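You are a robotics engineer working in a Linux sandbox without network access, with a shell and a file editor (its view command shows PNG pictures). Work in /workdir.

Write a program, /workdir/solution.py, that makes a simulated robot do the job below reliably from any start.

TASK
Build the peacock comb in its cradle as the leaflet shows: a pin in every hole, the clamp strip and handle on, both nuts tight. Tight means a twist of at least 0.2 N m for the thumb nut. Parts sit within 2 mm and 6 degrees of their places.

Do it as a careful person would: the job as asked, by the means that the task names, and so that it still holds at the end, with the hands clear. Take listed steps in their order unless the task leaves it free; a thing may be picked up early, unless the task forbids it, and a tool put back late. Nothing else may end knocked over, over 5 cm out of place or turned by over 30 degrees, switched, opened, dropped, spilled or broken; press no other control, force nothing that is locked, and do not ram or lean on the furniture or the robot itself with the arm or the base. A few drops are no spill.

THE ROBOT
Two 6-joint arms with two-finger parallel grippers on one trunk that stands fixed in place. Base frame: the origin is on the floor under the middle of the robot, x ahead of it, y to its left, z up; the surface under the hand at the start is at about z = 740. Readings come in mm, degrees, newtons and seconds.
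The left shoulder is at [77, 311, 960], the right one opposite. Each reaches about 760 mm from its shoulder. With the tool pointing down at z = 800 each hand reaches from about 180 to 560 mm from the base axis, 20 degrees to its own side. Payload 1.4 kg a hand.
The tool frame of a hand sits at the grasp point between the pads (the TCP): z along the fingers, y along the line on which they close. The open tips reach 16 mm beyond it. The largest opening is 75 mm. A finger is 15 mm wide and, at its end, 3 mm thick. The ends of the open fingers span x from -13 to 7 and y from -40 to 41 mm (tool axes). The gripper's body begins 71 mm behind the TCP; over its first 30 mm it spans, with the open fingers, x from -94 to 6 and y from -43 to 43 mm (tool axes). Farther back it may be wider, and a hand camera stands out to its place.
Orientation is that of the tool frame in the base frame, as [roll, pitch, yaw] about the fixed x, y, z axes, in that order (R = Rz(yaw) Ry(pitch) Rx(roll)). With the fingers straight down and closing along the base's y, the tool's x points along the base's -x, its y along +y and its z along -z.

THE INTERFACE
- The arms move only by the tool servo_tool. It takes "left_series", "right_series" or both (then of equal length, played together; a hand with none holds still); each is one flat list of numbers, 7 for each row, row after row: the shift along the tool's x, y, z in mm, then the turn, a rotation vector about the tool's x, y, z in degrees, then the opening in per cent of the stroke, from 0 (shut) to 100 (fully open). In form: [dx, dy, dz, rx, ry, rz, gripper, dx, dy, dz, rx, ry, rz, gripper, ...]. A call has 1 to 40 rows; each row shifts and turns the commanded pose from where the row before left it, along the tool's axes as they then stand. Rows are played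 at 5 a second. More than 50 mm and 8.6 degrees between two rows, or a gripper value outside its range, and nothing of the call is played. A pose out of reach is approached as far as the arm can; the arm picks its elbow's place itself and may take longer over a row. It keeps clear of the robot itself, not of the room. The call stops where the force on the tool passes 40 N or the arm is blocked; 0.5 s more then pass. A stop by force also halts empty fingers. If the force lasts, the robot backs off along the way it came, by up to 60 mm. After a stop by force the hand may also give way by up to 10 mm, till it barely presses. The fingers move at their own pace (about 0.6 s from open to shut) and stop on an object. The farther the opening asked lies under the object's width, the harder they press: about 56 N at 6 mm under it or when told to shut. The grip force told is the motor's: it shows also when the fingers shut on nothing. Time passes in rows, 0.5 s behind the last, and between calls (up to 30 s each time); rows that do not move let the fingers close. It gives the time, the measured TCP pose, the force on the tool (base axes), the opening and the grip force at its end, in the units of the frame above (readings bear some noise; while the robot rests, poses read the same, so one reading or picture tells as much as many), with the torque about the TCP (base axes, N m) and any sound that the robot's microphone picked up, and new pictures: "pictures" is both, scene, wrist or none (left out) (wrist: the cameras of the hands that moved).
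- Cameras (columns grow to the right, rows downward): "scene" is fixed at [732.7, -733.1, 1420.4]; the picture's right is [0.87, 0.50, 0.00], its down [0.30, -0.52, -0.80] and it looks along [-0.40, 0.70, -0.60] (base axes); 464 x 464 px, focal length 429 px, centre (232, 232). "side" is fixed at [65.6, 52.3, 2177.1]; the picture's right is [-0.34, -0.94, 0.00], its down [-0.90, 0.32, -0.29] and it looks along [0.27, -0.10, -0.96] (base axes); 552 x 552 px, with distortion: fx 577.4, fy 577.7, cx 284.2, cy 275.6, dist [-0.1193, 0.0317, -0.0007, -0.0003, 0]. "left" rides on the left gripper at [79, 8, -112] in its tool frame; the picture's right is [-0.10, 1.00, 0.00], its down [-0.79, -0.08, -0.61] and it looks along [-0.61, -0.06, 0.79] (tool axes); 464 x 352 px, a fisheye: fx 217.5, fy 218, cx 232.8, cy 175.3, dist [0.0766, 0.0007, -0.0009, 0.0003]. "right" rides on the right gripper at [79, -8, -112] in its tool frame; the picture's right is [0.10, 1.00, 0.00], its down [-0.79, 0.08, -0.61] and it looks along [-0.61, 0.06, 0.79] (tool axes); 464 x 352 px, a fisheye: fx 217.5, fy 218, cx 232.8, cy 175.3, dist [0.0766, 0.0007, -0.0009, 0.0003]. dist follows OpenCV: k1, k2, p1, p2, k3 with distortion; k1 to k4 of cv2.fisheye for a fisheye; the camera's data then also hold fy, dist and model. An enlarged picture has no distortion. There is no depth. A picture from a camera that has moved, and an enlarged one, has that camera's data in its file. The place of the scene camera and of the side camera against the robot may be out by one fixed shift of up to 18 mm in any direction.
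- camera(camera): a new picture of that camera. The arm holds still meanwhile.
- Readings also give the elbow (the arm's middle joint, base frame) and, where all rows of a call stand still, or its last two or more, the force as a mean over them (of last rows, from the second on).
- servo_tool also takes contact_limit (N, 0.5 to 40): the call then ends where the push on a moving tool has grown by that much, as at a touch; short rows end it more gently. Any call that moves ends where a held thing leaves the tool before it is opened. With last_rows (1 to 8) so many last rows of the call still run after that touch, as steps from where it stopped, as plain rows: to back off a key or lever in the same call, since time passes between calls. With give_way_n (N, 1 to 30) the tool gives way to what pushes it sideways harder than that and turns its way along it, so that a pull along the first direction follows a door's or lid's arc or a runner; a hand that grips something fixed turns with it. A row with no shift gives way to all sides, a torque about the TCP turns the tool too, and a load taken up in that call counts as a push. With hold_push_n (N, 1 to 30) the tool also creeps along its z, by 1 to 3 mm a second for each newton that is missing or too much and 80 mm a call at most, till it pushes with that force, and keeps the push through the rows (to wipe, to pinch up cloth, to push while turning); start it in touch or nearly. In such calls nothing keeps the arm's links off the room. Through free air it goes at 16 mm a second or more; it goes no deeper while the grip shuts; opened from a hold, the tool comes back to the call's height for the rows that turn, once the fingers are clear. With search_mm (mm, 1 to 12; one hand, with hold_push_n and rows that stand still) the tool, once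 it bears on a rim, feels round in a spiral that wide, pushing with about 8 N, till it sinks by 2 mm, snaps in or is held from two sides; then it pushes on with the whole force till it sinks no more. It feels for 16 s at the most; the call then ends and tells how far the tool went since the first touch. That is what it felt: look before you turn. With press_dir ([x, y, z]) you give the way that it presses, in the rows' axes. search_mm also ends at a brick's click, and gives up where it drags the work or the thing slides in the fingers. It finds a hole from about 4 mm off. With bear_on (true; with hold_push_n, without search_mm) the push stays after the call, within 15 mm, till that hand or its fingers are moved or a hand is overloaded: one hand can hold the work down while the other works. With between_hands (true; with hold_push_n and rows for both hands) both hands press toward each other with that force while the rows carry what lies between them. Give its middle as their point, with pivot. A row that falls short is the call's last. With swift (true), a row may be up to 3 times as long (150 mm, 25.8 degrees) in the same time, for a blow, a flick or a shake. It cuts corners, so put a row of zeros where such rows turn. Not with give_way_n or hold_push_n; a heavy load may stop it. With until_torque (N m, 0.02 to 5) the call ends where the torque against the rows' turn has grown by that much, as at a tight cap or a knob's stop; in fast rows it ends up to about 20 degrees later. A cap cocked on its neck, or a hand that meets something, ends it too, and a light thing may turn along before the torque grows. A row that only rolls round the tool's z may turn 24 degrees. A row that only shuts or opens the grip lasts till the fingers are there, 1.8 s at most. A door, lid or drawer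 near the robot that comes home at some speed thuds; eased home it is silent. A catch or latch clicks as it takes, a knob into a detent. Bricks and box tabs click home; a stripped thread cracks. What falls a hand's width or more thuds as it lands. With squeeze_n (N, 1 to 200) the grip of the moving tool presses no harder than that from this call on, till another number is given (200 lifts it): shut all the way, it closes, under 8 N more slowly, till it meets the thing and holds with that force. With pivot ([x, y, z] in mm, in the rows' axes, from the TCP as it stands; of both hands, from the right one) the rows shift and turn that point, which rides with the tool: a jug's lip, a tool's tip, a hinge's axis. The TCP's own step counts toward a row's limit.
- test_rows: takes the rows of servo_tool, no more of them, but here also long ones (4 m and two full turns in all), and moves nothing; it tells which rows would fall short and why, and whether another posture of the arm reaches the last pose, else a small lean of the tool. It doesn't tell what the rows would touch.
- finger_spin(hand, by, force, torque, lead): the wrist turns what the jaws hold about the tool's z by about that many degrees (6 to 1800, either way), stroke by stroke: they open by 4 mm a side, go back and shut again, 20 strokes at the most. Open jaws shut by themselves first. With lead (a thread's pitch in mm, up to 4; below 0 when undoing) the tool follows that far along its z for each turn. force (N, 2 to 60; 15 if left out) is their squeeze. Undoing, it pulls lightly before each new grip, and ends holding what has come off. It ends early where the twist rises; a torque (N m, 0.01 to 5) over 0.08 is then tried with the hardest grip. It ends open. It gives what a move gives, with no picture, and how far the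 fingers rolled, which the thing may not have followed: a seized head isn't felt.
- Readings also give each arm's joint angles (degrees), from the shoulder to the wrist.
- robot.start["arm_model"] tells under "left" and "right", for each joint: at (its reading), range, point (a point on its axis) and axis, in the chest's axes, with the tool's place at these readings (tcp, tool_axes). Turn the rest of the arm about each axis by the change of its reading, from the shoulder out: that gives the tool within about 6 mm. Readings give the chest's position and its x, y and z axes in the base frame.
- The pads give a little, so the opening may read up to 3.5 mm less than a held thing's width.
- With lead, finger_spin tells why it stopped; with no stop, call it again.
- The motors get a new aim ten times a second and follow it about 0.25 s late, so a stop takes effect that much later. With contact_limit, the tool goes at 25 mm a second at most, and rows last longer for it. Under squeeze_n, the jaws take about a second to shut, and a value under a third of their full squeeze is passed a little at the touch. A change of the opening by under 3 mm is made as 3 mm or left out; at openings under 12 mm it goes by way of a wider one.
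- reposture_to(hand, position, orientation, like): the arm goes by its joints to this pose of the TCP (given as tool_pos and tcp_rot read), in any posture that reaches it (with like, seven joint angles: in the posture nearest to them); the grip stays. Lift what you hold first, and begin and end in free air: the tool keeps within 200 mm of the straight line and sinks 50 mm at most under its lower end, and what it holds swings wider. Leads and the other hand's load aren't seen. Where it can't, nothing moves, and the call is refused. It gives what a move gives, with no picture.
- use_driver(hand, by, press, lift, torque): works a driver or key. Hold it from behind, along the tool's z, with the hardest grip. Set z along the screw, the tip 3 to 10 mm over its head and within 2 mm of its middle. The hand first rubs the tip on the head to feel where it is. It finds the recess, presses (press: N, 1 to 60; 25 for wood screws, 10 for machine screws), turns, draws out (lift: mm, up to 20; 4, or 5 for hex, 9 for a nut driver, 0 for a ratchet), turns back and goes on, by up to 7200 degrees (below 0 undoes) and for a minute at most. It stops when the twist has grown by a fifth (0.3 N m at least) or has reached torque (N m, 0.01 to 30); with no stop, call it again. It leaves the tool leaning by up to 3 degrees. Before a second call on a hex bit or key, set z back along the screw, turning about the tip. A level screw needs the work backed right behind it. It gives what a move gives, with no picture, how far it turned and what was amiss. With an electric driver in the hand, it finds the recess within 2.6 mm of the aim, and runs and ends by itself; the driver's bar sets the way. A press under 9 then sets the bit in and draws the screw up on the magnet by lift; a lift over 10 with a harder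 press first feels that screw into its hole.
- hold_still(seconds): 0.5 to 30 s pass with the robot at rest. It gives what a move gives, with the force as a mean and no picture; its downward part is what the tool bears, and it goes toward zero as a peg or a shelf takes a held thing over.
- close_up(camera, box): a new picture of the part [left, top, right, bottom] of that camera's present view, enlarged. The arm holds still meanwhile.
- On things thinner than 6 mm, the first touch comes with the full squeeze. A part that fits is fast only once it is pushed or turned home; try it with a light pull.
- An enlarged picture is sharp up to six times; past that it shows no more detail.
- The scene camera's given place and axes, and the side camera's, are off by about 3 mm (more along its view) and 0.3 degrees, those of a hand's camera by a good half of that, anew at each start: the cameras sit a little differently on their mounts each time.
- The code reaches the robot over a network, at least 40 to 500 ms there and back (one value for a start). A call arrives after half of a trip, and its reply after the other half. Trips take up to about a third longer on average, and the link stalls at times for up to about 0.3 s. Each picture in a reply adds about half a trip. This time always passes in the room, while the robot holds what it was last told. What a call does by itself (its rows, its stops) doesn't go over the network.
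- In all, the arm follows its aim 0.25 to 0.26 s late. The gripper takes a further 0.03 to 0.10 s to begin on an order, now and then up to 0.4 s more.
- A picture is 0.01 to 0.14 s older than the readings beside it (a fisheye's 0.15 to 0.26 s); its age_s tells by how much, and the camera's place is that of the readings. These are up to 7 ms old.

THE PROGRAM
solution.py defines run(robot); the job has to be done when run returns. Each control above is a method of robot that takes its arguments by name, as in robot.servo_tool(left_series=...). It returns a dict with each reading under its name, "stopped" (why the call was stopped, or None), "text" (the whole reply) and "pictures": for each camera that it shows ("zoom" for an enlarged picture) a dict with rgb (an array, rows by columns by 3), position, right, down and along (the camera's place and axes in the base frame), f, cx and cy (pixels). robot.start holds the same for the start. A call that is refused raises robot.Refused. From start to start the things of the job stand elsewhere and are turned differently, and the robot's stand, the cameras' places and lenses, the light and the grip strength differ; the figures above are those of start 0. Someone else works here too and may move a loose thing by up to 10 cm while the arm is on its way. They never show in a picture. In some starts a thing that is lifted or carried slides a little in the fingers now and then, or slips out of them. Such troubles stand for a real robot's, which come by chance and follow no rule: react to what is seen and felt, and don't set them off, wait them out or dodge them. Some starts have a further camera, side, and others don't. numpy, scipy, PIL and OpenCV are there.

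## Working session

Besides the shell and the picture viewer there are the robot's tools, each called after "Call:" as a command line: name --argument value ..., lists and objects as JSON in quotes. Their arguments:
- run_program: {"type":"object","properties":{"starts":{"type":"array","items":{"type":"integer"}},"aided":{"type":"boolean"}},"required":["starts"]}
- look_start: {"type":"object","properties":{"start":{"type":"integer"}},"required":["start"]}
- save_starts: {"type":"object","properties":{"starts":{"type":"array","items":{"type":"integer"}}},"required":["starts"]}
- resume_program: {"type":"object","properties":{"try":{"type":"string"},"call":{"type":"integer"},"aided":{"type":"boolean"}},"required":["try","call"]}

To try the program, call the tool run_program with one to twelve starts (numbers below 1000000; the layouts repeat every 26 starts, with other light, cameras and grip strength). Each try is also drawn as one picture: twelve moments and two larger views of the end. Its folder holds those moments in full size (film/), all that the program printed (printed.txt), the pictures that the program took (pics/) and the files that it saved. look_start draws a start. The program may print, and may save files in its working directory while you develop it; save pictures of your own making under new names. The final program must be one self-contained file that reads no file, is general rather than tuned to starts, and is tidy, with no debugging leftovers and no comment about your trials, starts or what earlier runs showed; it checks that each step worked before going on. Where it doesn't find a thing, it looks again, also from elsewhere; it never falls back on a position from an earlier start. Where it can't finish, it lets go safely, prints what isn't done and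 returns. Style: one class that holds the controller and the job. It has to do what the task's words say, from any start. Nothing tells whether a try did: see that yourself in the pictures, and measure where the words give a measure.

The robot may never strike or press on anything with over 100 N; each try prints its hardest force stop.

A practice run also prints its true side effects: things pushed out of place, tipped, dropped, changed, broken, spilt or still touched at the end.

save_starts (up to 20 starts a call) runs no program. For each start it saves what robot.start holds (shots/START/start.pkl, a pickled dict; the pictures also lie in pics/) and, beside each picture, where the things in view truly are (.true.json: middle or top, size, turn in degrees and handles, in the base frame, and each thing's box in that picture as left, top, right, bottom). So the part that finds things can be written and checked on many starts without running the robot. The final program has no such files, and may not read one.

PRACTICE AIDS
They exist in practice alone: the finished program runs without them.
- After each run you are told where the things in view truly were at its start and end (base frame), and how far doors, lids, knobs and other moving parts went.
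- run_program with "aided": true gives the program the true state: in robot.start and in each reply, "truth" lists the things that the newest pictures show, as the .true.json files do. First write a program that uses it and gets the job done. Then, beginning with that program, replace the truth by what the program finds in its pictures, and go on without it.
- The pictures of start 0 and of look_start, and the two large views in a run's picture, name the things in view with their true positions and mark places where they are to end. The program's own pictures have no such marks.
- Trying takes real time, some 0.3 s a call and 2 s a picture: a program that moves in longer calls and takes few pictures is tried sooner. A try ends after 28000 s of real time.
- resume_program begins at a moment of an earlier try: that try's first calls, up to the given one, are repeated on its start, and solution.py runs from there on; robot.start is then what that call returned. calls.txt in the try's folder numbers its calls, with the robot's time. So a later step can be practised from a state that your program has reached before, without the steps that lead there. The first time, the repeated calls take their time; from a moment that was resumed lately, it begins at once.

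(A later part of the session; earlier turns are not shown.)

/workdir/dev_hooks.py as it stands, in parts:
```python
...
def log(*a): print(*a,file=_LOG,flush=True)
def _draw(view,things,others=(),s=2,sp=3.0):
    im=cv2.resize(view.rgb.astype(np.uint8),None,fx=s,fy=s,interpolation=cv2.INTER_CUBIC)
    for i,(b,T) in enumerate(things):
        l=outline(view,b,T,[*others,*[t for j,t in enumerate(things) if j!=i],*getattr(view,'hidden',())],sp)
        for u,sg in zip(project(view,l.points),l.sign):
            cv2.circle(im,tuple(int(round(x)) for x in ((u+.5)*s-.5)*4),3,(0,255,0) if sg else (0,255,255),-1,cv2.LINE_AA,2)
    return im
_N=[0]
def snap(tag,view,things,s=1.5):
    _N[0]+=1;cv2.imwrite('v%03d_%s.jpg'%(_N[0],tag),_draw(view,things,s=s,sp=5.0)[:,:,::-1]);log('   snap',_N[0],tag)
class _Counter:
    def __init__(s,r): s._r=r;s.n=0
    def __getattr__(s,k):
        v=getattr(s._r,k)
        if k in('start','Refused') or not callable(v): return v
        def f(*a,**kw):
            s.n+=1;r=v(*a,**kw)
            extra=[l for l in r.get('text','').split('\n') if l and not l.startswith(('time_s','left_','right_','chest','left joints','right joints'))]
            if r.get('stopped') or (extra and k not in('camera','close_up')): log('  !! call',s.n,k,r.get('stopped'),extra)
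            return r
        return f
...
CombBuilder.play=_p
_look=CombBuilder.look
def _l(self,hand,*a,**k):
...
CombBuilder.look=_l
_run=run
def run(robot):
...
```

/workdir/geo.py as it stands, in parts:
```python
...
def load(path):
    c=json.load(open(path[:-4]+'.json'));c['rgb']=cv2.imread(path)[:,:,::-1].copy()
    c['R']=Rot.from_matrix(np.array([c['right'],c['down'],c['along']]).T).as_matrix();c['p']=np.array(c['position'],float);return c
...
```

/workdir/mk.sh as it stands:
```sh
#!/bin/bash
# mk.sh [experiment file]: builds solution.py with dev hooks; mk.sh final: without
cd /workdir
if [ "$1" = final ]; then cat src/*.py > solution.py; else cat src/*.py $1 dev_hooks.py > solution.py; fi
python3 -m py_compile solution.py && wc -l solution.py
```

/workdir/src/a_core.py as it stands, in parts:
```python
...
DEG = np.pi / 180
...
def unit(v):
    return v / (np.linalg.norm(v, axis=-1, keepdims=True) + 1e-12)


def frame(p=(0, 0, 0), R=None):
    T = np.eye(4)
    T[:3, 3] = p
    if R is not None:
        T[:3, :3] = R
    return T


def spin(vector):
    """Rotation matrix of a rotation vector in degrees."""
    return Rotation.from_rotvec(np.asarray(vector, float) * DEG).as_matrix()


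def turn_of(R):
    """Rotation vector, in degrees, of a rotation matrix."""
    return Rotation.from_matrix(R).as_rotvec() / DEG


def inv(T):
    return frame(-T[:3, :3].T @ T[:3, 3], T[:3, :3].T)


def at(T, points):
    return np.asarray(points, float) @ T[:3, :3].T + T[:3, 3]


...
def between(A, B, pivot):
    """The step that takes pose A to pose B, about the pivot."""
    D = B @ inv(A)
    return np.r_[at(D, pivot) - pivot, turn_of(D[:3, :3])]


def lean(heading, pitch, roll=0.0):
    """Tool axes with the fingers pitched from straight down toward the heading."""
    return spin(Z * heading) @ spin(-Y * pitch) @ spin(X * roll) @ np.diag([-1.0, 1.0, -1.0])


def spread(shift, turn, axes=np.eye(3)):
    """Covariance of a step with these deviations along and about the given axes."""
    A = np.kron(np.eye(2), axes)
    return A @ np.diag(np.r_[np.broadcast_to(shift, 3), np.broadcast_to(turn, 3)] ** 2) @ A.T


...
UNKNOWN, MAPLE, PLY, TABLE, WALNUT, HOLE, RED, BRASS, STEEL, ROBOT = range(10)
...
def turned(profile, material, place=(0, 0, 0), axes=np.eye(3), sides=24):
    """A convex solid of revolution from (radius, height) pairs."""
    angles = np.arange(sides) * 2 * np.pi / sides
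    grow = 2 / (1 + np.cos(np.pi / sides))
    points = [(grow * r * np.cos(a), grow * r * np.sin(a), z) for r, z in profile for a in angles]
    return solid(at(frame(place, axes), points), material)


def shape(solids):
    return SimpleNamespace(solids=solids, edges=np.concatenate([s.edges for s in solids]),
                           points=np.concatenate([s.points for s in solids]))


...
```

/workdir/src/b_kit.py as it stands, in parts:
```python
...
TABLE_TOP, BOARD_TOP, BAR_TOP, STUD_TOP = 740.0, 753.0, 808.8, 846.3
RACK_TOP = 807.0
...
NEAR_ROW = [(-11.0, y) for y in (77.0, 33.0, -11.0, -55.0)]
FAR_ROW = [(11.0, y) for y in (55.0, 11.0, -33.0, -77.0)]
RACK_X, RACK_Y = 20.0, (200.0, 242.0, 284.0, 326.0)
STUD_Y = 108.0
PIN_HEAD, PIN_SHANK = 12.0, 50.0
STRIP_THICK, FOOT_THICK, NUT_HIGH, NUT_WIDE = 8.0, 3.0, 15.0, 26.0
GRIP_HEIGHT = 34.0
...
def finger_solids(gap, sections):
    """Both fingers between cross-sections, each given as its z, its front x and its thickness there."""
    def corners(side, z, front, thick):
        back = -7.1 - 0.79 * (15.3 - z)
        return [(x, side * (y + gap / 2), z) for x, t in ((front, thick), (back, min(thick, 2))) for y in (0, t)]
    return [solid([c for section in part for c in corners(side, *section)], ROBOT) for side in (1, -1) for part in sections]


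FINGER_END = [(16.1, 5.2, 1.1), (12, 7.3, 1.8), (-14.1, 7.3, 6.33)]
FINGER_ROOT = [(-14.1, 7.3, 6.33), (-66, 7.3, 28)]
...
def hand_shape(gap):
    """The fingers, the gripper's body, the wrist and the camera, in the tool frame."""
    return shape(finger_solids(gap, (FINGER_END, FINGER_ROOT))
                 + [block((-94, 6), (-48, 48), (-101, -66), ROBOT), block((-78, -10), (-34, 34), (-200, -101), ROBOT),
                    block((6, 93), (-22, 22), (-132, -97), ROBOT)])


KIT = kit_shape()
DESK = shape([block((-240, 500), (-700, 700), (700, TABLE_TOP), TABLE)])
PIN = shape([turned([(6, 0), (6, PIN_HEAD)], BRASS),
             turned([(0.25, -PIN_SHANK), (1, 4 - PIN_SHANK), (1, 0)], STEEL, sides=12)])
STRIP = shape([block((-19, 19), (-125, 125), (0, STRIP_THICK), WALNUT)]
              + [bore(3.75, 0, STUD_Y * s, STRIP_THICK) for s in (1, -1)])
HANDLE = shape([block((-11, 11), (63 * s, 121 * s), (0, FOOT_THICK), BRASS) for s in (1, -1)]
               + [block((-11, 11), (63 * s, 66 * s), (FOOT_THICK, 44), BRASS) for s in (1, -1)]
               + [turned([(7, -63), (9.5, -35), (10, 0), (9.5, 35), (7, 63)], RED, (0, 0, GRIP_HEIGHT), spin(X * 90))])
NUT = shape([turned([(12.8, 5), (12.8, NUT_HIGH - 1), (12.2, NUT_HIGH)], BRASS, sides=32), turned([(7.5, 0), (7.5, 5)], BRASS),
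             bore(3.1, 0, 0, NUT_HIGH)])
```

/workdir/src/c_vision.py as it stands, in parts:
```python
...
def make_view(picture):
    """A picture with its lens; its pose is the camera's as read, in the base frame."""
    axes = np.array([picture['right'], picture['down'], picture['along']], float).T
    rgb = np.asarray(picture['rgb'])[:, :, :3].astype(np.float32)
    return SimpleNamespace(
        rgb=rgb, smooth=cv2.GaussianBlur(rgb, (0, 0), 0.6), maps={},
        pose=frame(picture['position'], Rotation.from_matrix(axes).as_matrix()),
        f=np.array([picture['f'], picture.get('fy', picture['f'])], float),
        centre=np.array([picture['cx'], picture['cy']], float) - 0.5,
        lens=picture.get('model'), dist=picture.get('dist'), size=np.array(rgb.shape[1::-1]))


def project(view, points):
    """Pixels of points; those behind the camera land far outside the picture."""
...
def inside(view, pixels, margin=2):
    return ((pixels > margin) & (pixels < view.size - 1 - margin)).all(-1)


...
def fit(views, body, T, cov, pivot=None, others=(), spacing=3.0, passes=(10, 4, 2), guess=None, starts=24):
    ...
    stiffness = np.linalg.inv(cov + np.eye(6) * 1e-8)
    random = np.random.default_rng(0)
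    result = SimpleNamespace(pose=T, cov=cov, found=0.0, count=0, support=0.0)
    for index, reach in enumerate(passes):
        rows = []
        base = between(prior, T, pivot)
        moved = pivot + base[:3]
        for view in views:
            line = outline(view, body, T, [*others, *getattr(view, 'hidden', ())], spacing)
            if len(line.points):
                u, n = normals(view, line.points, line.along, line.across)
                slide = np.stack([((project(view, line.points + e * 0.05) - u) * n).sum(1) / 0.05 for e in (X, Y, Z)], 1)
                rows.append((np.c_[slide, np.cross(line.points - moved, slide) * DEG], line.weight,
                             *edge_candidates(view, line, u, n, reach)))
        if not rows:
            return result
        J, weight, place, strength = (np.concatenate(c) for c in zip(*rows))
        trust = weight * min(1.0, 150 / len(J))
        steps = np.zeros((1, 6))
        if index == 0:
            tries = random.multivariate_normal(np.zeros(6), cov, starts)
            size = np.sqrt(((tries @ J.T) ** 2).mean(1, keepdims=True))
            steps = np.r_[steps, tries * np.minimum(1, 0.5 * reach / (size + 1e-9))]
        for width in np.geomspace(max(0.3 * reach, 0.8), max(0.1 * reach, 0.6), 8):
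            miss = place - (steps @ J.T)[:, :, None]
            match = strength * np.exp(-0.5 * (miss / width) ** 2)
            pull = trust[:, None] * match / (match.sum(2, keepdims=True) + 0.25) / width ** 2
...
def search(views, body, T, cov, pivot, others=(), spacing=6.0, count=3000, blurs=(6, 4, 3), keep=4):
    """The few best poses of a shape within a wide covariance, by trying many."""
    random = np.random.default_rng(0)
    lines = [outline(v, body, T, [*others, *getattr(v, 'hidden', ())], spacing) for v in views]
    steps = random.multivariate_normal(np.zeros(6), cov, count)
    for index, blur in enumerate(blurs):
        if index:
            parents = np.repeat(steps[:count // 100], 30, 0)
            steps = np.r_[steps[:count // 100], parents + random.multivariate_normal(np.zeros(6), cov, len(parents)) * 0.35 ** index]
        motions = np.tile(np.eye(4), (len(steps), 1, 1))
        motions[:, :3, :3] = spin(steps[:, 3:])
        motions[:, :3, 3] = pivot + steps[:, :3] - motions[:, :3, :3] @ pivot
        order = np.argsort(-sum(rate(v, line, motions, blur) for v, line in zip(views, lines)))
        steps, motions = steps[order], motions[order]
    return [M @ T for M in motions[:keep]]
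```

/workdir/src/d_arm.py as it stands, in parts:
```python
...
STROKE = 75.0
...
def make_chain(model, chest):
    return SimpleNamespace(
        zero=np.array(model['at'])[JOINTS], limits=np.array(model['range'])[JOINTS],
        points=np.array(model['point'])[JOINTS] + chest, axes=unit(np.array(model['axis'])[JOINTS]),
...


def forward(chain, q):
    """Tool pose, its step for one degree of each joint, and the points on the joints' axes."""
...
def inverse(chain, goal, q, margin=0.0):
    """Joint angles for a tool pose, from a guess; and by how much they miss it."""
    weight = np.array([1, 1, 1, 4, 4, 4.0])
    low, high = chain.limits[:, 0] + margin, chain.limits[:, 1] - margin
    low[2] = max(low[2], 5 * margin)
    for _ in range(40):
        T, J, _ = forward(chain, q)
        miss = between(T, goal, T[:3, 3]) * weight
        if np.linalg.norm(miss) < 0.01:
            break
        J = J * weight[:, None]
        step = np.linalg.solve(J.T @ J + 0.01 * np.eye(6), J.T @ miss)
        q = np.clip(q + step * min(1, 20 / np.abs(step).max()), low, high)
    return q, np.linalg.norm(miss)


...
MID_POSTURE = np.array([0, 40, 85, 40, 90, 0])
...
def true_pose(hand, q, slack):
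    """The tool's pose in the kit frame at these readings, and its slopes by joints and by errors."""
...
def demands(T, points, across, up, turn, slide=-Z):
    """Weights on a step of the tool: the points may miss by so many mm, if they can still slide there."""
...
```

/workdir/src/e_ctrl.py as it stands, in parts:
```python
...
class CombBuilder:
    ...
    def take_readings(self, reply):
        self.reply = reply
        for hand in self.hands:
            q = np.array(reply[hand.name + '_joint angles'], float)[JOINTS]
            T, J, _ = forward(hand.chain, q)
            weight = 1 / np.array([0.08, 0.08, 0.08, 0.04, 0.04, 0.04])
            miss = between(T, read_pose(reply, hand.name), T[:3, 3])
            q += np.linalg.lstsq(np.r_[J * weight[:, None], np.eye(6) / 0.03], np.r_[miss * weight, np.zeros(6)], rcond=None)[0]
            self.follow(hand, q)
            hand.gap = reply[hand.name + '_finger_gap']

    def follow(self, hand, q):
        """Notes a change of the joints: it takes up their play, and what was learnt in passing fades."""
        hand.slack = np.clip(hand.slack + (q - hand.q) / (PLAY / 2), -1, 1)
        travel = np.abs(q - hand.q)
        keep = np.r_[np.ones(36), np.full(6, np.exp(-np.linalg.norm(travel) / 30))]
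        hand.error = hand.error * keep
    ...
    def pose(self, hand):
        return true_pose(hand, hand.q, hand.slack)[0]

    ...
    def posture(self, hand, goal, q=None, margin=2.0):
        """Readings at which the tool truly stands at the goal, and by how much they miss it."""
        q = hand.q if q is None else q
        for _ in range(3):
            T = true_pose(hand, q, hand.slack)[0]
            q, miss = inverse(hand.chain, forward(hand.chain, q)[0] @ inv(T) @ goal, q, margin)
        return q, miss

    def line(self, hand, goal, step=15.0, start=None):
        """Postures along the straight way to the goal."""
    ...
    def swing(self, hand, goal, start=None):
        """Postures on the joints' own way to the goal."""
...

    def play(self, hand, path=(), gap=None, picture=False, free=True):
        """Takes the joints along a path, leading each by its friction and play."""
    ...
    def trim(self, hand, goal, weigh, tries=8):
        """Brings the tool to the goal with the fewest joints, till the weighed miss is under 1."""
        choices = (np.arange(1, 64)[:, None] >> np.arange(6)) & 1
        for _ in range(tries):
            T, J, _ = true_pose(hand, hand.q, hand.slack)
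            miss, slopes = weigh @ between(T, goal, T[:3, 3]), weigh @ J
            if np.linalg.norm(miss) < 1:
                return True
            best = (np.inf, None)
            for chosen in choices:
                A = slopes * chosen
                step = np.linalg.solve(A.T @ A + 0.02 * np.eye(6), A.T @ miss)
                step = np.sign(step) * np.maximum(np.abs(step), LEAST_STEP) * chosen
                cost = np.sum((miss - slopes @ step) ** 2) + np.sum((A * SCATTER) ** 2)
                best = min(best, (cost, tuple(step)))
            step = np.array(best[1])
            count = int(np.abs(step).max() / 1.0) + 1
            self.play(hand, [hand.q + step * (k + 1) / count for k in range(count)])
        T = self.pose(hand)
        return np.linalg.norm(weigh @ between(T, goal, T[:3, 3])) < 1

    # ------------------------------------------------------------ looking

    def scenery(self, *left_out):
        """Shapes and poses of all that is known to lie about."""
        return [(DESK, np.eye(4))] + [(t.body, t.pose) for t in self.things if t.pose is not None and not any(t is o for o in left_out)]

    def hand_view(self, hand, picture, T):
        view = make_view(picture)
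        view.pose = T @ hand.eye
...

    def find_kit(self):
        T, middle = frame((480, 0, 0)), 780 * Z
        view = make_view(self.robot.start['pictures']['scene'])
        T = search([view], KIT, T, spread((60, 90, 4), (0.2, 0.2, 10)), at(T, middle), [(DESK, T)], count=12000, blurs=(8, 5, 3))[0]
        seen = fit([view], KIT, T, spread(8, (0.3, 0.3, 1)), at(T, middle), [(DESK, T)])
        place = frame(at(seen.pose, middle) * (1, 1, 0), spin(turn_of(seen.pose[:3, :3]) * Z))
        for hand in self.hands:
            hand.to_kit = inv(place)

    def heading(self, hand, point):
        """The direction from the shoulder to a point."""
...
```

```bash
cd /workdir && df -h . | tail -1 && ls runs/011_start0/pics | head -8 && head -5 runs/011_start0/calls.txt | cut -c1-300 && cat start0/pics/000_scene.json | head -30 && cat shots/0/pics/000_scene.true.json | head -60; python3 - <<'E'
exec(open('/workdir/dv.py').read())
st=pickle.load(open('shots/0/start.pkl','rb'))
ch=make_chain(st['arm_model']['left'],np.array(st['chest position']))
t=time.time()
for i in range(100): forward(ch,ch.zero)
print((time.time()-t)*10,'ms fwd')
t=time.time()
for i in range(20): inverse(ch,frame((511,88,842),lean(-20,30)),np.array([30,50,70,30,90,0.]),2)
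print((time.time()-t)*50,'ms inv')
print(len(hand_shape(30).edges),len(KIT.edges),len(PIN.edges),len(NUT.edges),len(HANDLE.edges))
E
```

```text
/dev/vda        252G  1.9G   80G   3% /
000_left.json
000_left.png
000_right.json
000_right.png
000_scene.json
000_scene.png
000_side.json
000_side.png
1 3.9 s servo_tool
2 5.9 s servo_tool
3 11.1 s servo_tool
4 14.9 s servo_tool
5 15.4 s close_up
{"position": [732.7, -733.1, 1420.4], "right": [0.8662, 0.4997, 0.0], "down": [0.2979, -0.5163, -0.803], "along": [-0.4013, 0.6955, -0.596], "f": 428.6, "cx": 232.0, "cy": 232.0, "age_s": 0.094}{"time_s": 0.0, "things": [{"name": "comb pin", "centre": [531.0, 180.0, 788.0], "size": [12.0, 12.0, 62.0], "yaw": -90.0, "tilt": 0, "foot_top_z": [757.0, 819.0]}, {"name": "comb pin", "centre": [531.0, 222.0, 788.0], "size": [12.0, 12.0, 62.0], "yaw": -90.0, "tilt": 0, "foot_top_z": [757.0, 819.0]}, {"name": "comb pin", "centre": [531.0, 264.0, 788.0], "size": [12.0, 12.0, 62.0], "yaw": -90.0, "tilt": 0, "foot_top_z": [757.0, 819.0]}, {"name": "comb pin", "centre": [531.0, 306.0, 788.0], "size": [12.0, 12.0, 62.0], "yaw": -90.0, "tilt": 0, "foot_top_z": [757.0, 819.0]}, {"name": "comb pin", "centre": [531.0, -220.0, 788.0], "size": [12.0, 12.0, 62.0], "yaw": -90.0, "tilt": 0, "foot_top_z": [757.0, 819.0], "box": [271, 318, 278, 327]}, {"name": "comb pin", "centre": [531.0, -262.0, 788.0], "size": [12.0, 12.0, 62.0], "yaw": -90.0, "tilt": 0, "foot_top_z": [757.0, 819.0], "box": [261, 333, 268, 342]}, {"name": "comb pin", "centre": [531.0, -304.0, 788.0], "size": [12.0, 12.0, 62.0], "yaw": -90.0, "tilt": 0, "foot_top_z": [757.0, 819.0], "box": [251, 350, 258, 359]}, {"name": "comb pin", "centre": [531.0, -346.0, 788.0], "size": [12.0, 12.0, 62.0], "yaw": -90.0, "tilt": 0, "foot_top_z": [757.0,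 819.0], "box": [239, 367, 246, 377]}, {"name": "clamp strip", "centre": [406.0, 180.0, 765.0], "size": [250.0, 38.0, 8.0], "yaw": -90.0, "tilt": 0, "foot_top_z": [761.0, 769.0], "box": [269, 195, 318, 247]}, {"name": "comb handle", "centre": [406.0, -220.0, 775.0], "size": [242.0, 22.0, 44.0], "yaw": -90.0, "tilt": 0, "foot_top_z": [753.0, 797.0], "box": [180, 282, 250, 363]}, {"name": "thumb nut", "centre": [428.0, -66.0, 760.0], "size": [26.0, 26.0, 15.0], "yaw": 125.0, "tilt": 0, "foot_top_z": [753.0, 768.0], "box": [256, 270, 267, 281]}, {"name": "thumb nut", "centre": [456.0, -192.0, 760.0], "size": [26.0, 26.0, 15.0], "yaw": -65.0, "tilt": 0, "foot_top_z": [753.0, 768.0], "box": [240, 310, 252, 322]}]}0.0926065444946289 ms fwd
0.7733345031738281 ms inv
764 2316 264 312 864
```

```bash
cd /workdir && mkdir -p old && cp -r src old/src_011 && python3 - <<'E'
import re
def sub(f,a,b,n=1):
    s=open(f).read();assert s.count(a)>=1,(f,a);open(f,'w').write(s.replace(a,b) if n==0 else s.replace(a,b,n))
sub('src/a_core.py','''    return SimpleNamespace(solids=solids, edges=np.concatenate([s.edges for s in solids]),
                           points=np.concatenate([s.points for s in solids]))
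''','''    edges, points = np.concatenate([s.edges for s in solids]), np.concatenate([s.points for s in solids])
    return SimpleNamespace(solids=solids, edges=edges, points=points, marks=np.unique(np.r_[points, edges[:, 0]], axis=0),
                           low=points.min(0), high=points.max(0))


def clearance(body, T, scene, least=20.0):
    """The least distance from a shape to the (shape, pose) pairs, if under the given one."""
    for other, S in scene:
        M = inv(S) @ T
        for a, b, motion in ((body, other, M), (other, body, inv(M))):
            marks = at(motion, a.marks)
            marks = marks[((marks > b.low - 20) & (marks < b.high + 20)).all(1)]
            for s in b.solids if len(marks) else ():
                least = min(least, (marks @ s.planes[:, :3].T + s.planes[:, 3]).max(1).min())
    return least
''')
sub('src/b_kit.py',"turned([(6, 0), (6, PIN_HEAD)], BRASS)","turned([(6, 0), (6, PIN_HEAD - 0.7), (5.3, PIN_HEAD)], BRASS)")
sub('src/c_vision.py',"size=np.array(rgb.shape[1::-1]))","size=np.array(rgb.shape[1::-1]), faith=150, hidden=[])")
sub('src/c_vision.py',"*getattr(view, 'hidden', ())","*view.hidden")
sub('src/c_vision.py',"*getattr(v, 'hidden', ())","*v.hidden")
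sub('src/c_vision.py','''np.cross(line.points - moved, slide) * DEG], line.weight,
                             *edge''','''np.cross(line.points - moved, slide) * DEG], line.weight,
                             line.weight * min(1.0, view.faith / len(u)), *edge''')
sub('src/c_vision.py','''        J, weight, place, strength = (np.concatenate(c) for c in zip(*rows))
        trust = weight * min(1.0, 150 / len(J))
''','''        J, weight, trust, place, strength = (np.concatenate(c) for c in zip(*rows))
''')
sub('src/d_arm.py','''    for _ in range(40):
        T, J, _ = forward(chain, q)
        miss = between(T, goal, T[:3, 3]) * weight
        if np.linalg.norm(miss) < 0.01:
            break
''','''    last = np.inf
    for _ in range(40):
        T, J, _ = forward(chain, q)
        miss = between(T, goal, T[:3, 3]) * weight
        if abs(np.linalg.norm(miss) - last) < 0.01 or np.linalg.norm(miss) < 0.01:
            break
        last = np.linalg.norm(miss)
''')
s=open('src/b_kit.py').read()
s+='''

def grip(point, pad, heading, pitch, roll=0.0):
    """The tool's pose against a thing when the pad point (tool frame) lies at its point."""
    R = lean(heading, pitch, roll)
    return frame(point - R @ np.asarray(pad, float), R)


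def kind(name, body, width, opening, grips, entry, leads, turns):
    """What is known of a part: how it can be held (with a cost for each way) and how it is put in place."""
    return SimpleNamespace(name=name, body=body, width=width, opening=opening, grips=sorted(grips, key=lambda g: g[0]),
                           entry=entry, leads=np.array(leads, float), round=turns > 2,
                           turns=[frame(R=spin(Z * a)) for a in np.arange(turns) * 360 / turns])


STUDS = [(0, STUD_Y * s, 0) for s in (1, -1)]
PINS = kind('pin', PIN, 12, 26, [(((p - 36) / 12) ** 2, grip(Z * 7.5, (1.5, 0, 12), 0, p)) for p in range(24, 70, 6)],
            BAR_TOP + PIN_SHANK, [-Z * PIN_SHANK], 24)
STRIPS = kind('strip', STRIP, 38, 54, [(((p - 24) / 12) ** 2 + (y / 20) ** 2 + (d - 9) / 2, grip((0, y, 4), (0, 0, d), -90, p))
                                      for p in range(12, 43, 6) for y in (0, 15, 30) for d in (9, 13)], STUD_TOP, STUDS, 2)
HANDLES = kind('handle', HANDLE, 20, 42, [(((p - 24) / 12) ** 2 + (y / 20) ** 2 + (r / 20) ** 2, grip((0, y, GRIP_HEIGHT), (0, 0, 6), -90, p, r))
                                         for p in range(12, 43, 6) for y in (0, 15) for r in (-15, 0, 15)], STUD_TOP, STUDS, 2)
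NUTS = kind('nut', NUT, 25.6, 42, [(((p - 22) / 12) ** 2, grip(Z * 10, (1, 0, 10), 0, p)) for p in range(16, 66, 6)], STUD_TOP, [np.zeros(3)], 24)
'''
open('src/b_kit.py','w').write(s)
E
cat > /tmp/new_look.py <<'E'
    # ------------------------------------------------------------ looking

    def other(self, hand):
        return self.hands[hand is self.hands[0]]

    def scenery(self, *left_out):
        """Shapes and poses of all parts whose place is known, and of the table."""
        return [(DESK, np.eye(4))] + [(t.kind.body, t.pose) for t in self.things if t.pose is not None and not any(t is o for o in left_out)]

    def outer_shape(self, hand):
        return hand_shape(round(hand.gap)), self.pose(hand)

    def place_view(self, hand, picture, enlarged=False):
        """Places a hand's picture by the kit's edges in it; this also corrects the hand's pose."""
        T, _, slopes = true_pose(hand, hand.q, hand.slack)
        view = make_view(picture)
        view.pose, view.hidden = T @ hand.eye, [self.outer_shape(h) for h in (hand, self.other(hand))]
        view.faith = 12 if enlarged else 150
        cov = slopes @ hand.error_cov @ slopes.T + spread(0.2, 0.04)
        pivot, others = T[:3, 3], self.scenery()
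        seen = fit([view], KIT, np.eye(4), cov, pivot, others, *((5, (16, 6)) if enlarged else ()))
        if not enlarged and (seen.found < 0.35 or np.trace(cov[:3, :3]) > 30):
            for guess in search([view], KIT, np.eye(4), cov + spread(3, 1), pivot, others, keep=2):
                other = fit([view], KIT, np.eye(4), cov, pivot, others, guess=guess)
                seen = other if other.support > seen.support else seen
        view.sure = seen.found > 0.3 and seen.count > 100
        if view.sure:
            gain = hand.error_cov @ slopes.T @ np.linalg.inv(cov)
            hand.error = hand.error + gain @ between(T, inv(seen.pose) @ T, pivot)
            hand.error_cov = hand.error_cov - gain @ (cov - seen.cov) @ gain.T
            view.pose = inv(seen.pose) @ view.pose
            view.hidden[0] = (view.hidden[0][0], inv(seen.pose) @ T)
            self.carry(hand)
        log('   look#%d' % self.robot.n, hand.name[0], 'zoom' if enlarged else 'wide', between(T, inv(seen.pose) @ T, pivot), 'found %.2f n %d' % (seen.found, seen.count), '' if view.sure else 'UNSURE')
        return view

    def look(self, hand):
        if hand.view is None:
            hand.view = self.place_view(hand, hand.picture or self.robot.camera(camera=hand.name)['pictures'][hand.name])
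        return hand.view

    def zoom(self, hand, points, margin=8):
        """An enlarged picture round these points, or None if they are out of sight."""
        view = self.look(hand)
        pixels = project(view, np.asarray(points, float))
        pixels = pixels[inside(view, pixels)]
        if not len(pixels):
            return None
        half = np.clip(np.ptp(pixels, axis=0).max() / 2 + margin, 39, 170)
        middle = np.clip((pixels.min(0) + pixels.max(0)) / 2, half, view.size - half)
        box = [int(round(v)) for v in (*(middle - half), *(middle + half))]
        return self.place_view(hand, self.robot.close_up(camera=hand.name, box=box)['pictures']['zoom'], True)

E
python3 - <<'E'
s=open('/workdir/src/e_ctrl.py').read()
a=s.index('    # ------------------------------------------------------------ looking');b=s.index('    def find_kit')
s=s[:a]+open('/tmp/new_look.py').read()+s[b:]
s=s.replace('''            hand.gap = reply[hand.name + '_finger_gap']
''','''            hand.gap = reply[hand.name + '_finger_gap']
            self.carry(hand)

    def carry(self, hand):
        if hand.load:
            hand.load.pose = self.pose(hand) @ hand.grip
''')
s=s.replace('''            step = np.array(best[1])
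''','''            if best[0] > 0.8 * miss @ miss:
                break
            step = np.array(best[1])
''')
s=s.replace('''            q, miss = inverse(hand.chain, forward(hand.chain, q)[0] @ inv(T) @ goal, q, margin)
''','''            q, miss = inverse(hand.chain, forward(hand.chain, q)[0] @ inv(T) @ goal, q, margin)
            if miss > 40:
                break
''')
open('/workdir/src/e_ctrl.py','w').write(s)
E
cat > src/f_job.py <<'E'
    # ------------------------------------------------------------ planning

    def room(self, hand, T, gap, *left_out):
        """How far the hand and its load stay from everything else at this pose."""
        scene = [(KIT, np.eye(4))] + self.scenery(hand.load, *left_out)
        least = clearance(hand_shape(round(gap)), T, scene)
        return clearance(hand.load.kind.body, T @ hand.grip, scene, least) if hand.load else least

    def strain(self, hand, T):
        """A cost that grows toward the ends of the arm's reach."""
        guess = np.r_[-self.heading(hand, T[:3, 3]), MID_POSTURE[1:]]
        q, miss = self.posture(hand, T, guess, 4)
        if miss > 0.5:
            return np.inf
        spare = np.minimum(q - hand.chain.limits[:, 0], hand.chain.limits[:, 1] - q)
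        return (max(0, 75 - q[2]) / 15) ** 2 + np.sum((np.maximum(0, 20 - spare) / 10) ** 2) + ((q[4] - 90) / 50) ** 2 + (q[5] / 90) ** 2

    def easiest(self, hand, thing, poses, hold, most):
        """Of the poses of a thing, the one where the hand can hold it best, with its cost."""
        best = (most, None)
        costs = [self.strain(hand, P @ hold) for P in poses]
        for k in np.argsort(costs):
            if costs[k] >= best[0]:
                break
            room = self.room(hand, poses[k] @ hold, thing.kind.opening, thing)
            cost = costs[k] + (max(0, 4 - room) / 3) ** 2
            if room > 0.5 and cost < best[0]:
                best = (cost, poses[k])
        return best

    def plan(self, thing, goals):
        """The hand and the hold that take a thing to one of the goals most easily."""
        best = SimpleNamespace(cost=30.0, hand=None)
        for cost, hold in thing.kind.grips:
            for hand in self.hands:
                if cost < best.cost:
                    first, start = self.easiest(hand, thing, [thing.pose @ turn for turn in thing.kind.turns], hold, best.cost - cost)
                    if start is not None:
                        last, goal = self.easiest(hand, thing, [P @ turn for P in goals for turn in thing.kind.turns], hold, best.cost - cost - first)
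                        if goal is not None:
                            best = SimpleNamespace(cost=cost + first + last, hand=hand, hold=hold, start=start, goal=goal)
        return best if best.hand else None

    def travel(self, hand, goal, gap=None, picture=False, spare=12.0):
        """Takes the tool to a pose by the lowest way that keeps clear of everything."""
        start, width = self.pose(hand), max(hand.gap, gap or 0)
        others = [self.outer_shape(self.other(hand))]
        for level in max(start[2, 3], goal[2, 3]) + np.arange(0, 161, 20):
            above = [frame(Z * (level - T[2, 3])) @ T for T in (start, goal)]
            up = self.line(hand, above[0]) if level > start[2, 3] + 1 else [hand.q]
            over = self.swing(hand, above[1], up[-1])
            down = self.line(hand, goal, start=over[-1]) if level > goal[2, 3] + 1 else []
            if all(self.room(hand, true_pose(hand, q, hand.slack)[0], width) > spare for q in over):
                break
        self.play(hand, up + over + down, gap, picture)

    # ------------------------------------------------------------ getting ready

    def park(self, hand):
        self.travel(hand, hand.to_kit @ frame((265, 440 * hand.side, 1010), lean(0, 0)))

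    def aimed(self, hand, point, pitch):
        return frame(point, lean(self.heading(hand, point), pitch))

    def calibrate(self, hand):
        """Finds the hand against the kit, and its camera against its fingers."""
        for point, pitch in (((-130, 120 * hand.side, 940), 15), ((-150, 30 * hand.side, 880), 5)):
            self.play(hand, self.swing(hand, self.aimed(hand, point, pitch)), gap=STROKE, picture=True)
            self.look(hand)
        views = [self.zoom(hand, at(self.pose(hand), [(7, y, 16), (-15, y, 0), (7, y, -10)])) for y in (hand.gap / 2, -hand.gap / 2)]
        T = self.pose(hand)
        for view in views:
            view.pose, view.hidden, view.faith = T @ hand.eye, [], 75
        fingers = shape(finger_solids(hand.gap, (FINGER_END, FINGER_ROOT)))
        seen = fit(views, fingers, T, spread(2, 0.17), views[0].pose[:3, 3], [(KIT, np.eye(4))] + self.scenery(), 5, (36, 12, 4))
        log('fingers', between(np.eye(4), inv(T) @ seen.pose, np.zeros(3)), seen.found)
        hand.eye = inv(seen.pose) @ T @ hand.eye
        hand.error[30:36] += between(np.eye(4), inv(T) @ seen.pose, np.zeros(3))
        hand.view = None

    def stand_by(self, hand, point):
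        """Puts a free hand where its camera sees the point from its own side."""
        R = lean(-45 * hand.side, 38)
        T = frame(point - R @ (hand.eye[:3, 3] + 350 * unit(np.array([-0.4, 0, 1]))), R)
        if np.linalg.norm(self.pose(hand)[:3, 3] - T[:3, 3]) > 40:
            self.travel(hand, T, STROKE, True)

    # ------------------------------------------------------------ taking and placing

    def measure(self, hands, thing, cov, pivot=None):
        """Fits a thing to enlarged pictures of the place where it should be."""
        views = [view for view in (self.zoom(hand, at(thing.pose, thing.kind.body.marks)) for hand in hands) if view]
        if thing.kind.round:
            flat = np.eye(6)
            flat[3:, 3:] -= np.outer(thing.pose[:3, 2], thing.pose[:3, 2])
            cov = flat @ cov @ flat
        for view in views:
            view.faith = 25
        seen = fit(views, thing.kind.body, thing.pose, cov, pivot, [(KIT, np.eye(4))] + self.scenery(thing), 4, (30, 10, 4))
        seen.views = views
        log('   measure', thing.kind.name, seen.pose[:3, 3], turn_of(seen.pose[:3, :3]), 'moved', between(thing.pose, seen.pose, thing.pose[:3, 3]), 'found %.2f n %d' % (seen.found, seen.count), np.sqrt(np.diag(seen.cov)))
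        snap(thing.kind.name, views, [(thing.kind.body, seen.pose), (KIT, np.eye(4))], self.scenery(thing))
        return seen

    def watch_load(self, hand):
        """Measures, with both hands' cameras, how the load sits between the fingers."""
        self.look(hand)
        T = self.pose(hand)
        seen = self.measure([hand, self.other(hand)], hand.load, spread((1.5, 0.7, 1.5), (1.5, 3, 1.5), T[:3, :3]), at(T, (0, 0, 11)))
        hand.grip = inv(self.pose(hand)) @ seen.pose
        self.carry(hand)
        log('   grip', hand.grip[:3, 3], hand.grip[:3, 2])
        return seen

    def hover(self, hand, entry, height):
        """The pose from which the shoulder alone sinks the tool by this height to the entry pose."""
        q = self.posture(hand, entry)[0]
        J = true_pose(hand, q, hand.slack)[1]
        q = q + np.eye(6)[1] * height / J[2, 1]
        return true_pose(hand, q, hand.slack)[0], J[:, 1]

    def sink(self, hand, depth, picture=False):
        J = true_pose(hand, hand.q, hand.slack)[1]
        count = int(depth / 3) + 1
        self.play(hand, [hand.q - np.eye(6)[1] * depth / J[2, 1] * (k + 1) / count for k in range(count)], picture=picture, free=False)

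    def take(self, thing, way):
        hand, kind = way.hand, thing.kind
        thing.pose = way.start
        self.travel(hand, frame(Z * 40) @ thing.pose @ way.hold, kind.opening, True)
        thing.pose = self.measure([hand], thing, spread((1.5, 1.5, 0.3), (0.3, 0.3, 2))).pose
        self.play(hand, self.line(hand, frame(Z * 16) @ thing.pose @ way.hold), picture=True)
        thing.pose = self.measure([hand], thing, spread((0.7, 0.7, 0.3), (0.3, 0.3, 0.5))).pose
        G = thing.pose @ way.hold
        self.play(hand, self.line(hand, frame(Z * 1) @ G, 5))
        self.trim(hand, G, demands(G, at(G, (0, 0, 12)), 1.2, 1.2, 2))
        self.play(hand, gap=0, picture=True)
        self.look(hand)
        T = self.pose(hand)
        hand.load, hand.grip = thing, inv(T) @ thing.pose
        log('   grip', hand.grip[:3, 3], hand.grip[:3, 2])
        self.play(hand, self.line(hand, frame(Z * (66 if kind is PINS else 25)) @ T, 8), free=False)

    def enter(self, hand, goal):
        """Starts the load into its hole or onto its studs."""
        kind = hand.load.kind
        entry = frame(Z * (kind.entry - goal[2, 3])) @ goal
        self.stand_by(self.other(hand), at(entry, kind.leads).mean(0))
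        self.travel(hand, frame(Z * 15) @ entry @ inv(hand.grip), picture=True)
        self.watch_load(hand)
        for _ in range(4):
            G, slide = self.hover(hand, entry @ inv(hand.grip), 6)
            leads = at(G @ hand.grip, kind.leads)
            weigh = demands(G, leads, 0.8, 2.5, 2.5, slide[:3] + np.cross(slide[3:] * DEG, leads.mean(0) - G[:3, 3]))
            miss = np.linalg.norm(weigh @ between(self.pose(hand), G, G[:3, 3]))
            log('   miss', miss)
            if miss < 1.4:
                break
            self.trim(hand, G, weigh)
            self.look(hand)
        self.watch_load(hand)
        self.sink(hand, hand.load.pose[2, 3] - kind.entry + 8, picture=True)
        self.watch_load(hand)

    def lower(self, hand, goal):
        self.play(hand, self.line(hand, goal @ inv(hand.grip), 4), picture=True, free=False)
        self.watch_load(hand)

    def let_go(self, hand):
        thing, hand.load = hand.load, None
        self.play(hand, gap=thing.kind.opening)
        self.play(hand, self.line(hand, frame(Z * 40) @ self.pose(hand)), picture=True)
        thing.pose = self.measure([hand, self.other(hand)], thing, spread((1, 1, 2), 1)).pose

    def fit_part(self, thing, goal):
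        way = self.plan(thing, [goal])
        log('PLAN', thing.kind.name, way.hand.name, way.cost, way.hold[:3, 3], way.hold[:3, 2], (way.start @ way.hold)[:3, 2], (way.goal @ way.hold)[:3, 2])
        self.stand_by(self.other(way.hand), goal[:3, 3] + Z * 20)
        self.take(thing, way)
        self.enter(way.hand, way.goal)
        self.lower(way.hand, way.goal)
        self.let_go(way.hand)
E
cat > exp/e4.py <<'E'


def run(robot):
    b=CombBuilder(robot);b.find_kit()
    for hand in b.hands: b.park(hand)
    pins=[SimpleNamespace(kind=PINS,pose=frame((RACK_X,y*s,RACK_TOP))) for s in (1,-1) for y in RACK_Y]
    strip=SimpleNamespace(kind=STRIPS,pose=frame((-105,200,761)))
    handle=SimpleNamespace(kind=HANDLES,pose=frame((-105,-200,753)))
    nuts=[SimpleNamespace(kind=NUTS,pose=frame((x-511,y+20,753))) for x,y in ((428,-66),(456,-192))]
    b.things=pins+[strip,handle]+nuts
    for hand in b.hands:
        b.calibrate(hand);b.stand_by(hand,np.array([0,0,830.]))
    for k,hole in zip((0,1,4,5,6,7,2,3),NEAR_ROW+FAR_ROW[::-1]):
        b.fit_part(pins[k],frame((*hole,BAR_TOP)))
    b.fit_part(strip,frame(Z*(BAR_TOP+PIN_HEAD)))
    b.fit_part(handle,frame(Z*(BAR_TOP+PIN_HEAD+STRIP_THICK)))
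    pickle.dump((b.hands,b.things),open('state.pkl','wb'))
E
python3 - <<'E'
s=open('/workdir/dev_hooks.py').read()
a=s.index('_look=CombBuilder.look');b=s.index('_run=run')
s=s[:a]+'''_pv=CombBuilder.place_view
def _v(self,hand,picture,*a,**k):
    v=_pv(self,hand,picture,*a,**k);v.n=self.robot.n;v.hand=hand.name;return v
CombBuilder.place_view=_v
_fit=fit
_BODIES=dict(KIT=KIT,PIN=PIN,STRIP=STRIP,HANDLE=HANDLE,NUT=NUT,DESK=DESK)
def _name(b): return next((k for k,v in _BODIES.items() if v is b),None)
def fit(views,body,T,cov,pivot=None,others=(),*a,**k):
    r=_fit(views,body,T,cov,pivot,others,*a,**k)
    if _name(body) not in (None,'KIT'):
        _DATA.append(dict(kind='fit',body=_name(body),T=T,cov=cov,pivot=pivot,others=[(_name(b),P) for b,P in others],pose=r.pose,found=r.found,snap=_N[0]+1,
            views=[dict(n=getattr(v,'n',None),hand=getattr(v,'hand',None),pose=v.pose,hidden=[(abs(b.solids[0].points[:,1]).min()*2,P) for b,P in v.hidden]) for v in views]))
    return r
'''+s[b:]
a=s.index('def snap');b=s.index('class _Counter')
s=s[:a]+'''def snap(tag,views,things,others=(),s=1.25):
    if not views: return
    ims=[_draw(v,things,others,s=s,sp=5.0) for v in views];h=max(i.shape[0] for i in ims)
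    im=np.concatenate([np.pad(i,((0,h-i.shape[0]),(0,0),(0,0))) for i in ims],1)
    _N[0]+=1;cv2.imwrite('v%03d_%s.jpg'%(_N[0],tag),im[:,:,::-1]);log('   snap',_N[0],tag)
'''+s[b:]
open('/workdir/dev_hooks.py','w').write(s)
E
./mk.sh exp/e4.py
```

```text
1022 solution.py
```

Call:
run_program --starts '[0]'

```text
start 0: the program ran to its end; ended at 803 s after 356 calls; force stops 0; side effects: none; picture: runs/012_start0/film.png
truly, at the start (base frame, mm): comb pin middle [531.0, 180.0, 788.0], turned -90.0 degrees; comb pin middle [531.0, 222.0, 788.0], turned -90.0 degrees; comb pin middle [531.0, 264.0, 788.0], turned -90.0 degrees; comb pin middle [531.0, 306.0, 788.0], turned -90.0 degrees; comb pin middle [531.0, -220.0, 788.0], turned -90.0 degrees; comb pin middle [531.0, -262.0, 788.0], turned -90.0 degrees; comb pin middle [531.0, -304.0, 788.0], turned -90.0 degrees; comb pin middle [531.0, -346.0, 788.0], turned -90.0 degrees; clamp strip middle [406.0, 180.0, 765.0], turned -90.0 degrees; comb handle middle [406.0, -220.0, 775.0], turned -90.0 degrees; thumb nut middle [428.0, -66.0, 760.0], turned 125.0 degrees; thumb nut middle [456.0, -192.0, 760.0], turned -65.0 degrees
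truly, at the end (base frame, mm): comb pin middle [500.0, 58.0, 790.0], turned -105.0 degrees; comb pin middle [500.0, 14.0, 790.0], turned -105.0 degrees; comb pin middle [522.0, -8.0, 790.0], turned -120.0 degrees; comb pin middle [522.0, 36.0, 790.0], turned -120.0 degrees; comb pin middle [499.0, -30.0, 790.0], turned -75.0 degrees; comb pin middle [499.0, -74.0, 790.0], turned -60.0 degrees; comb pin middle [521.0, -96.0, 790.0], turned -75.0 degrees; comb pin middle [521.0, -53.0, 790.0], turned -60.0 degrees; clamp strip middle [406.0, 180.0, 765.0], turned -90.0 degrees; comb handle middle [406.0, -220.0, 775.0], turned -90.0 degrees; thumb nut middle [428.0, -66.0, 760.0], turned 124.0 degrees; thumb nut middle [456.0, -192.0, 760.0], turned -65.0 degrees; comb bar middle [510.0, -19.0, 821.0], turned -90.0 degrees; kit board middle [481.0, -20.0, 773.0], turned -90.0 degrees; leaflet middle [774.0, 61.0, 873.0], turned -90.0 degrees
```

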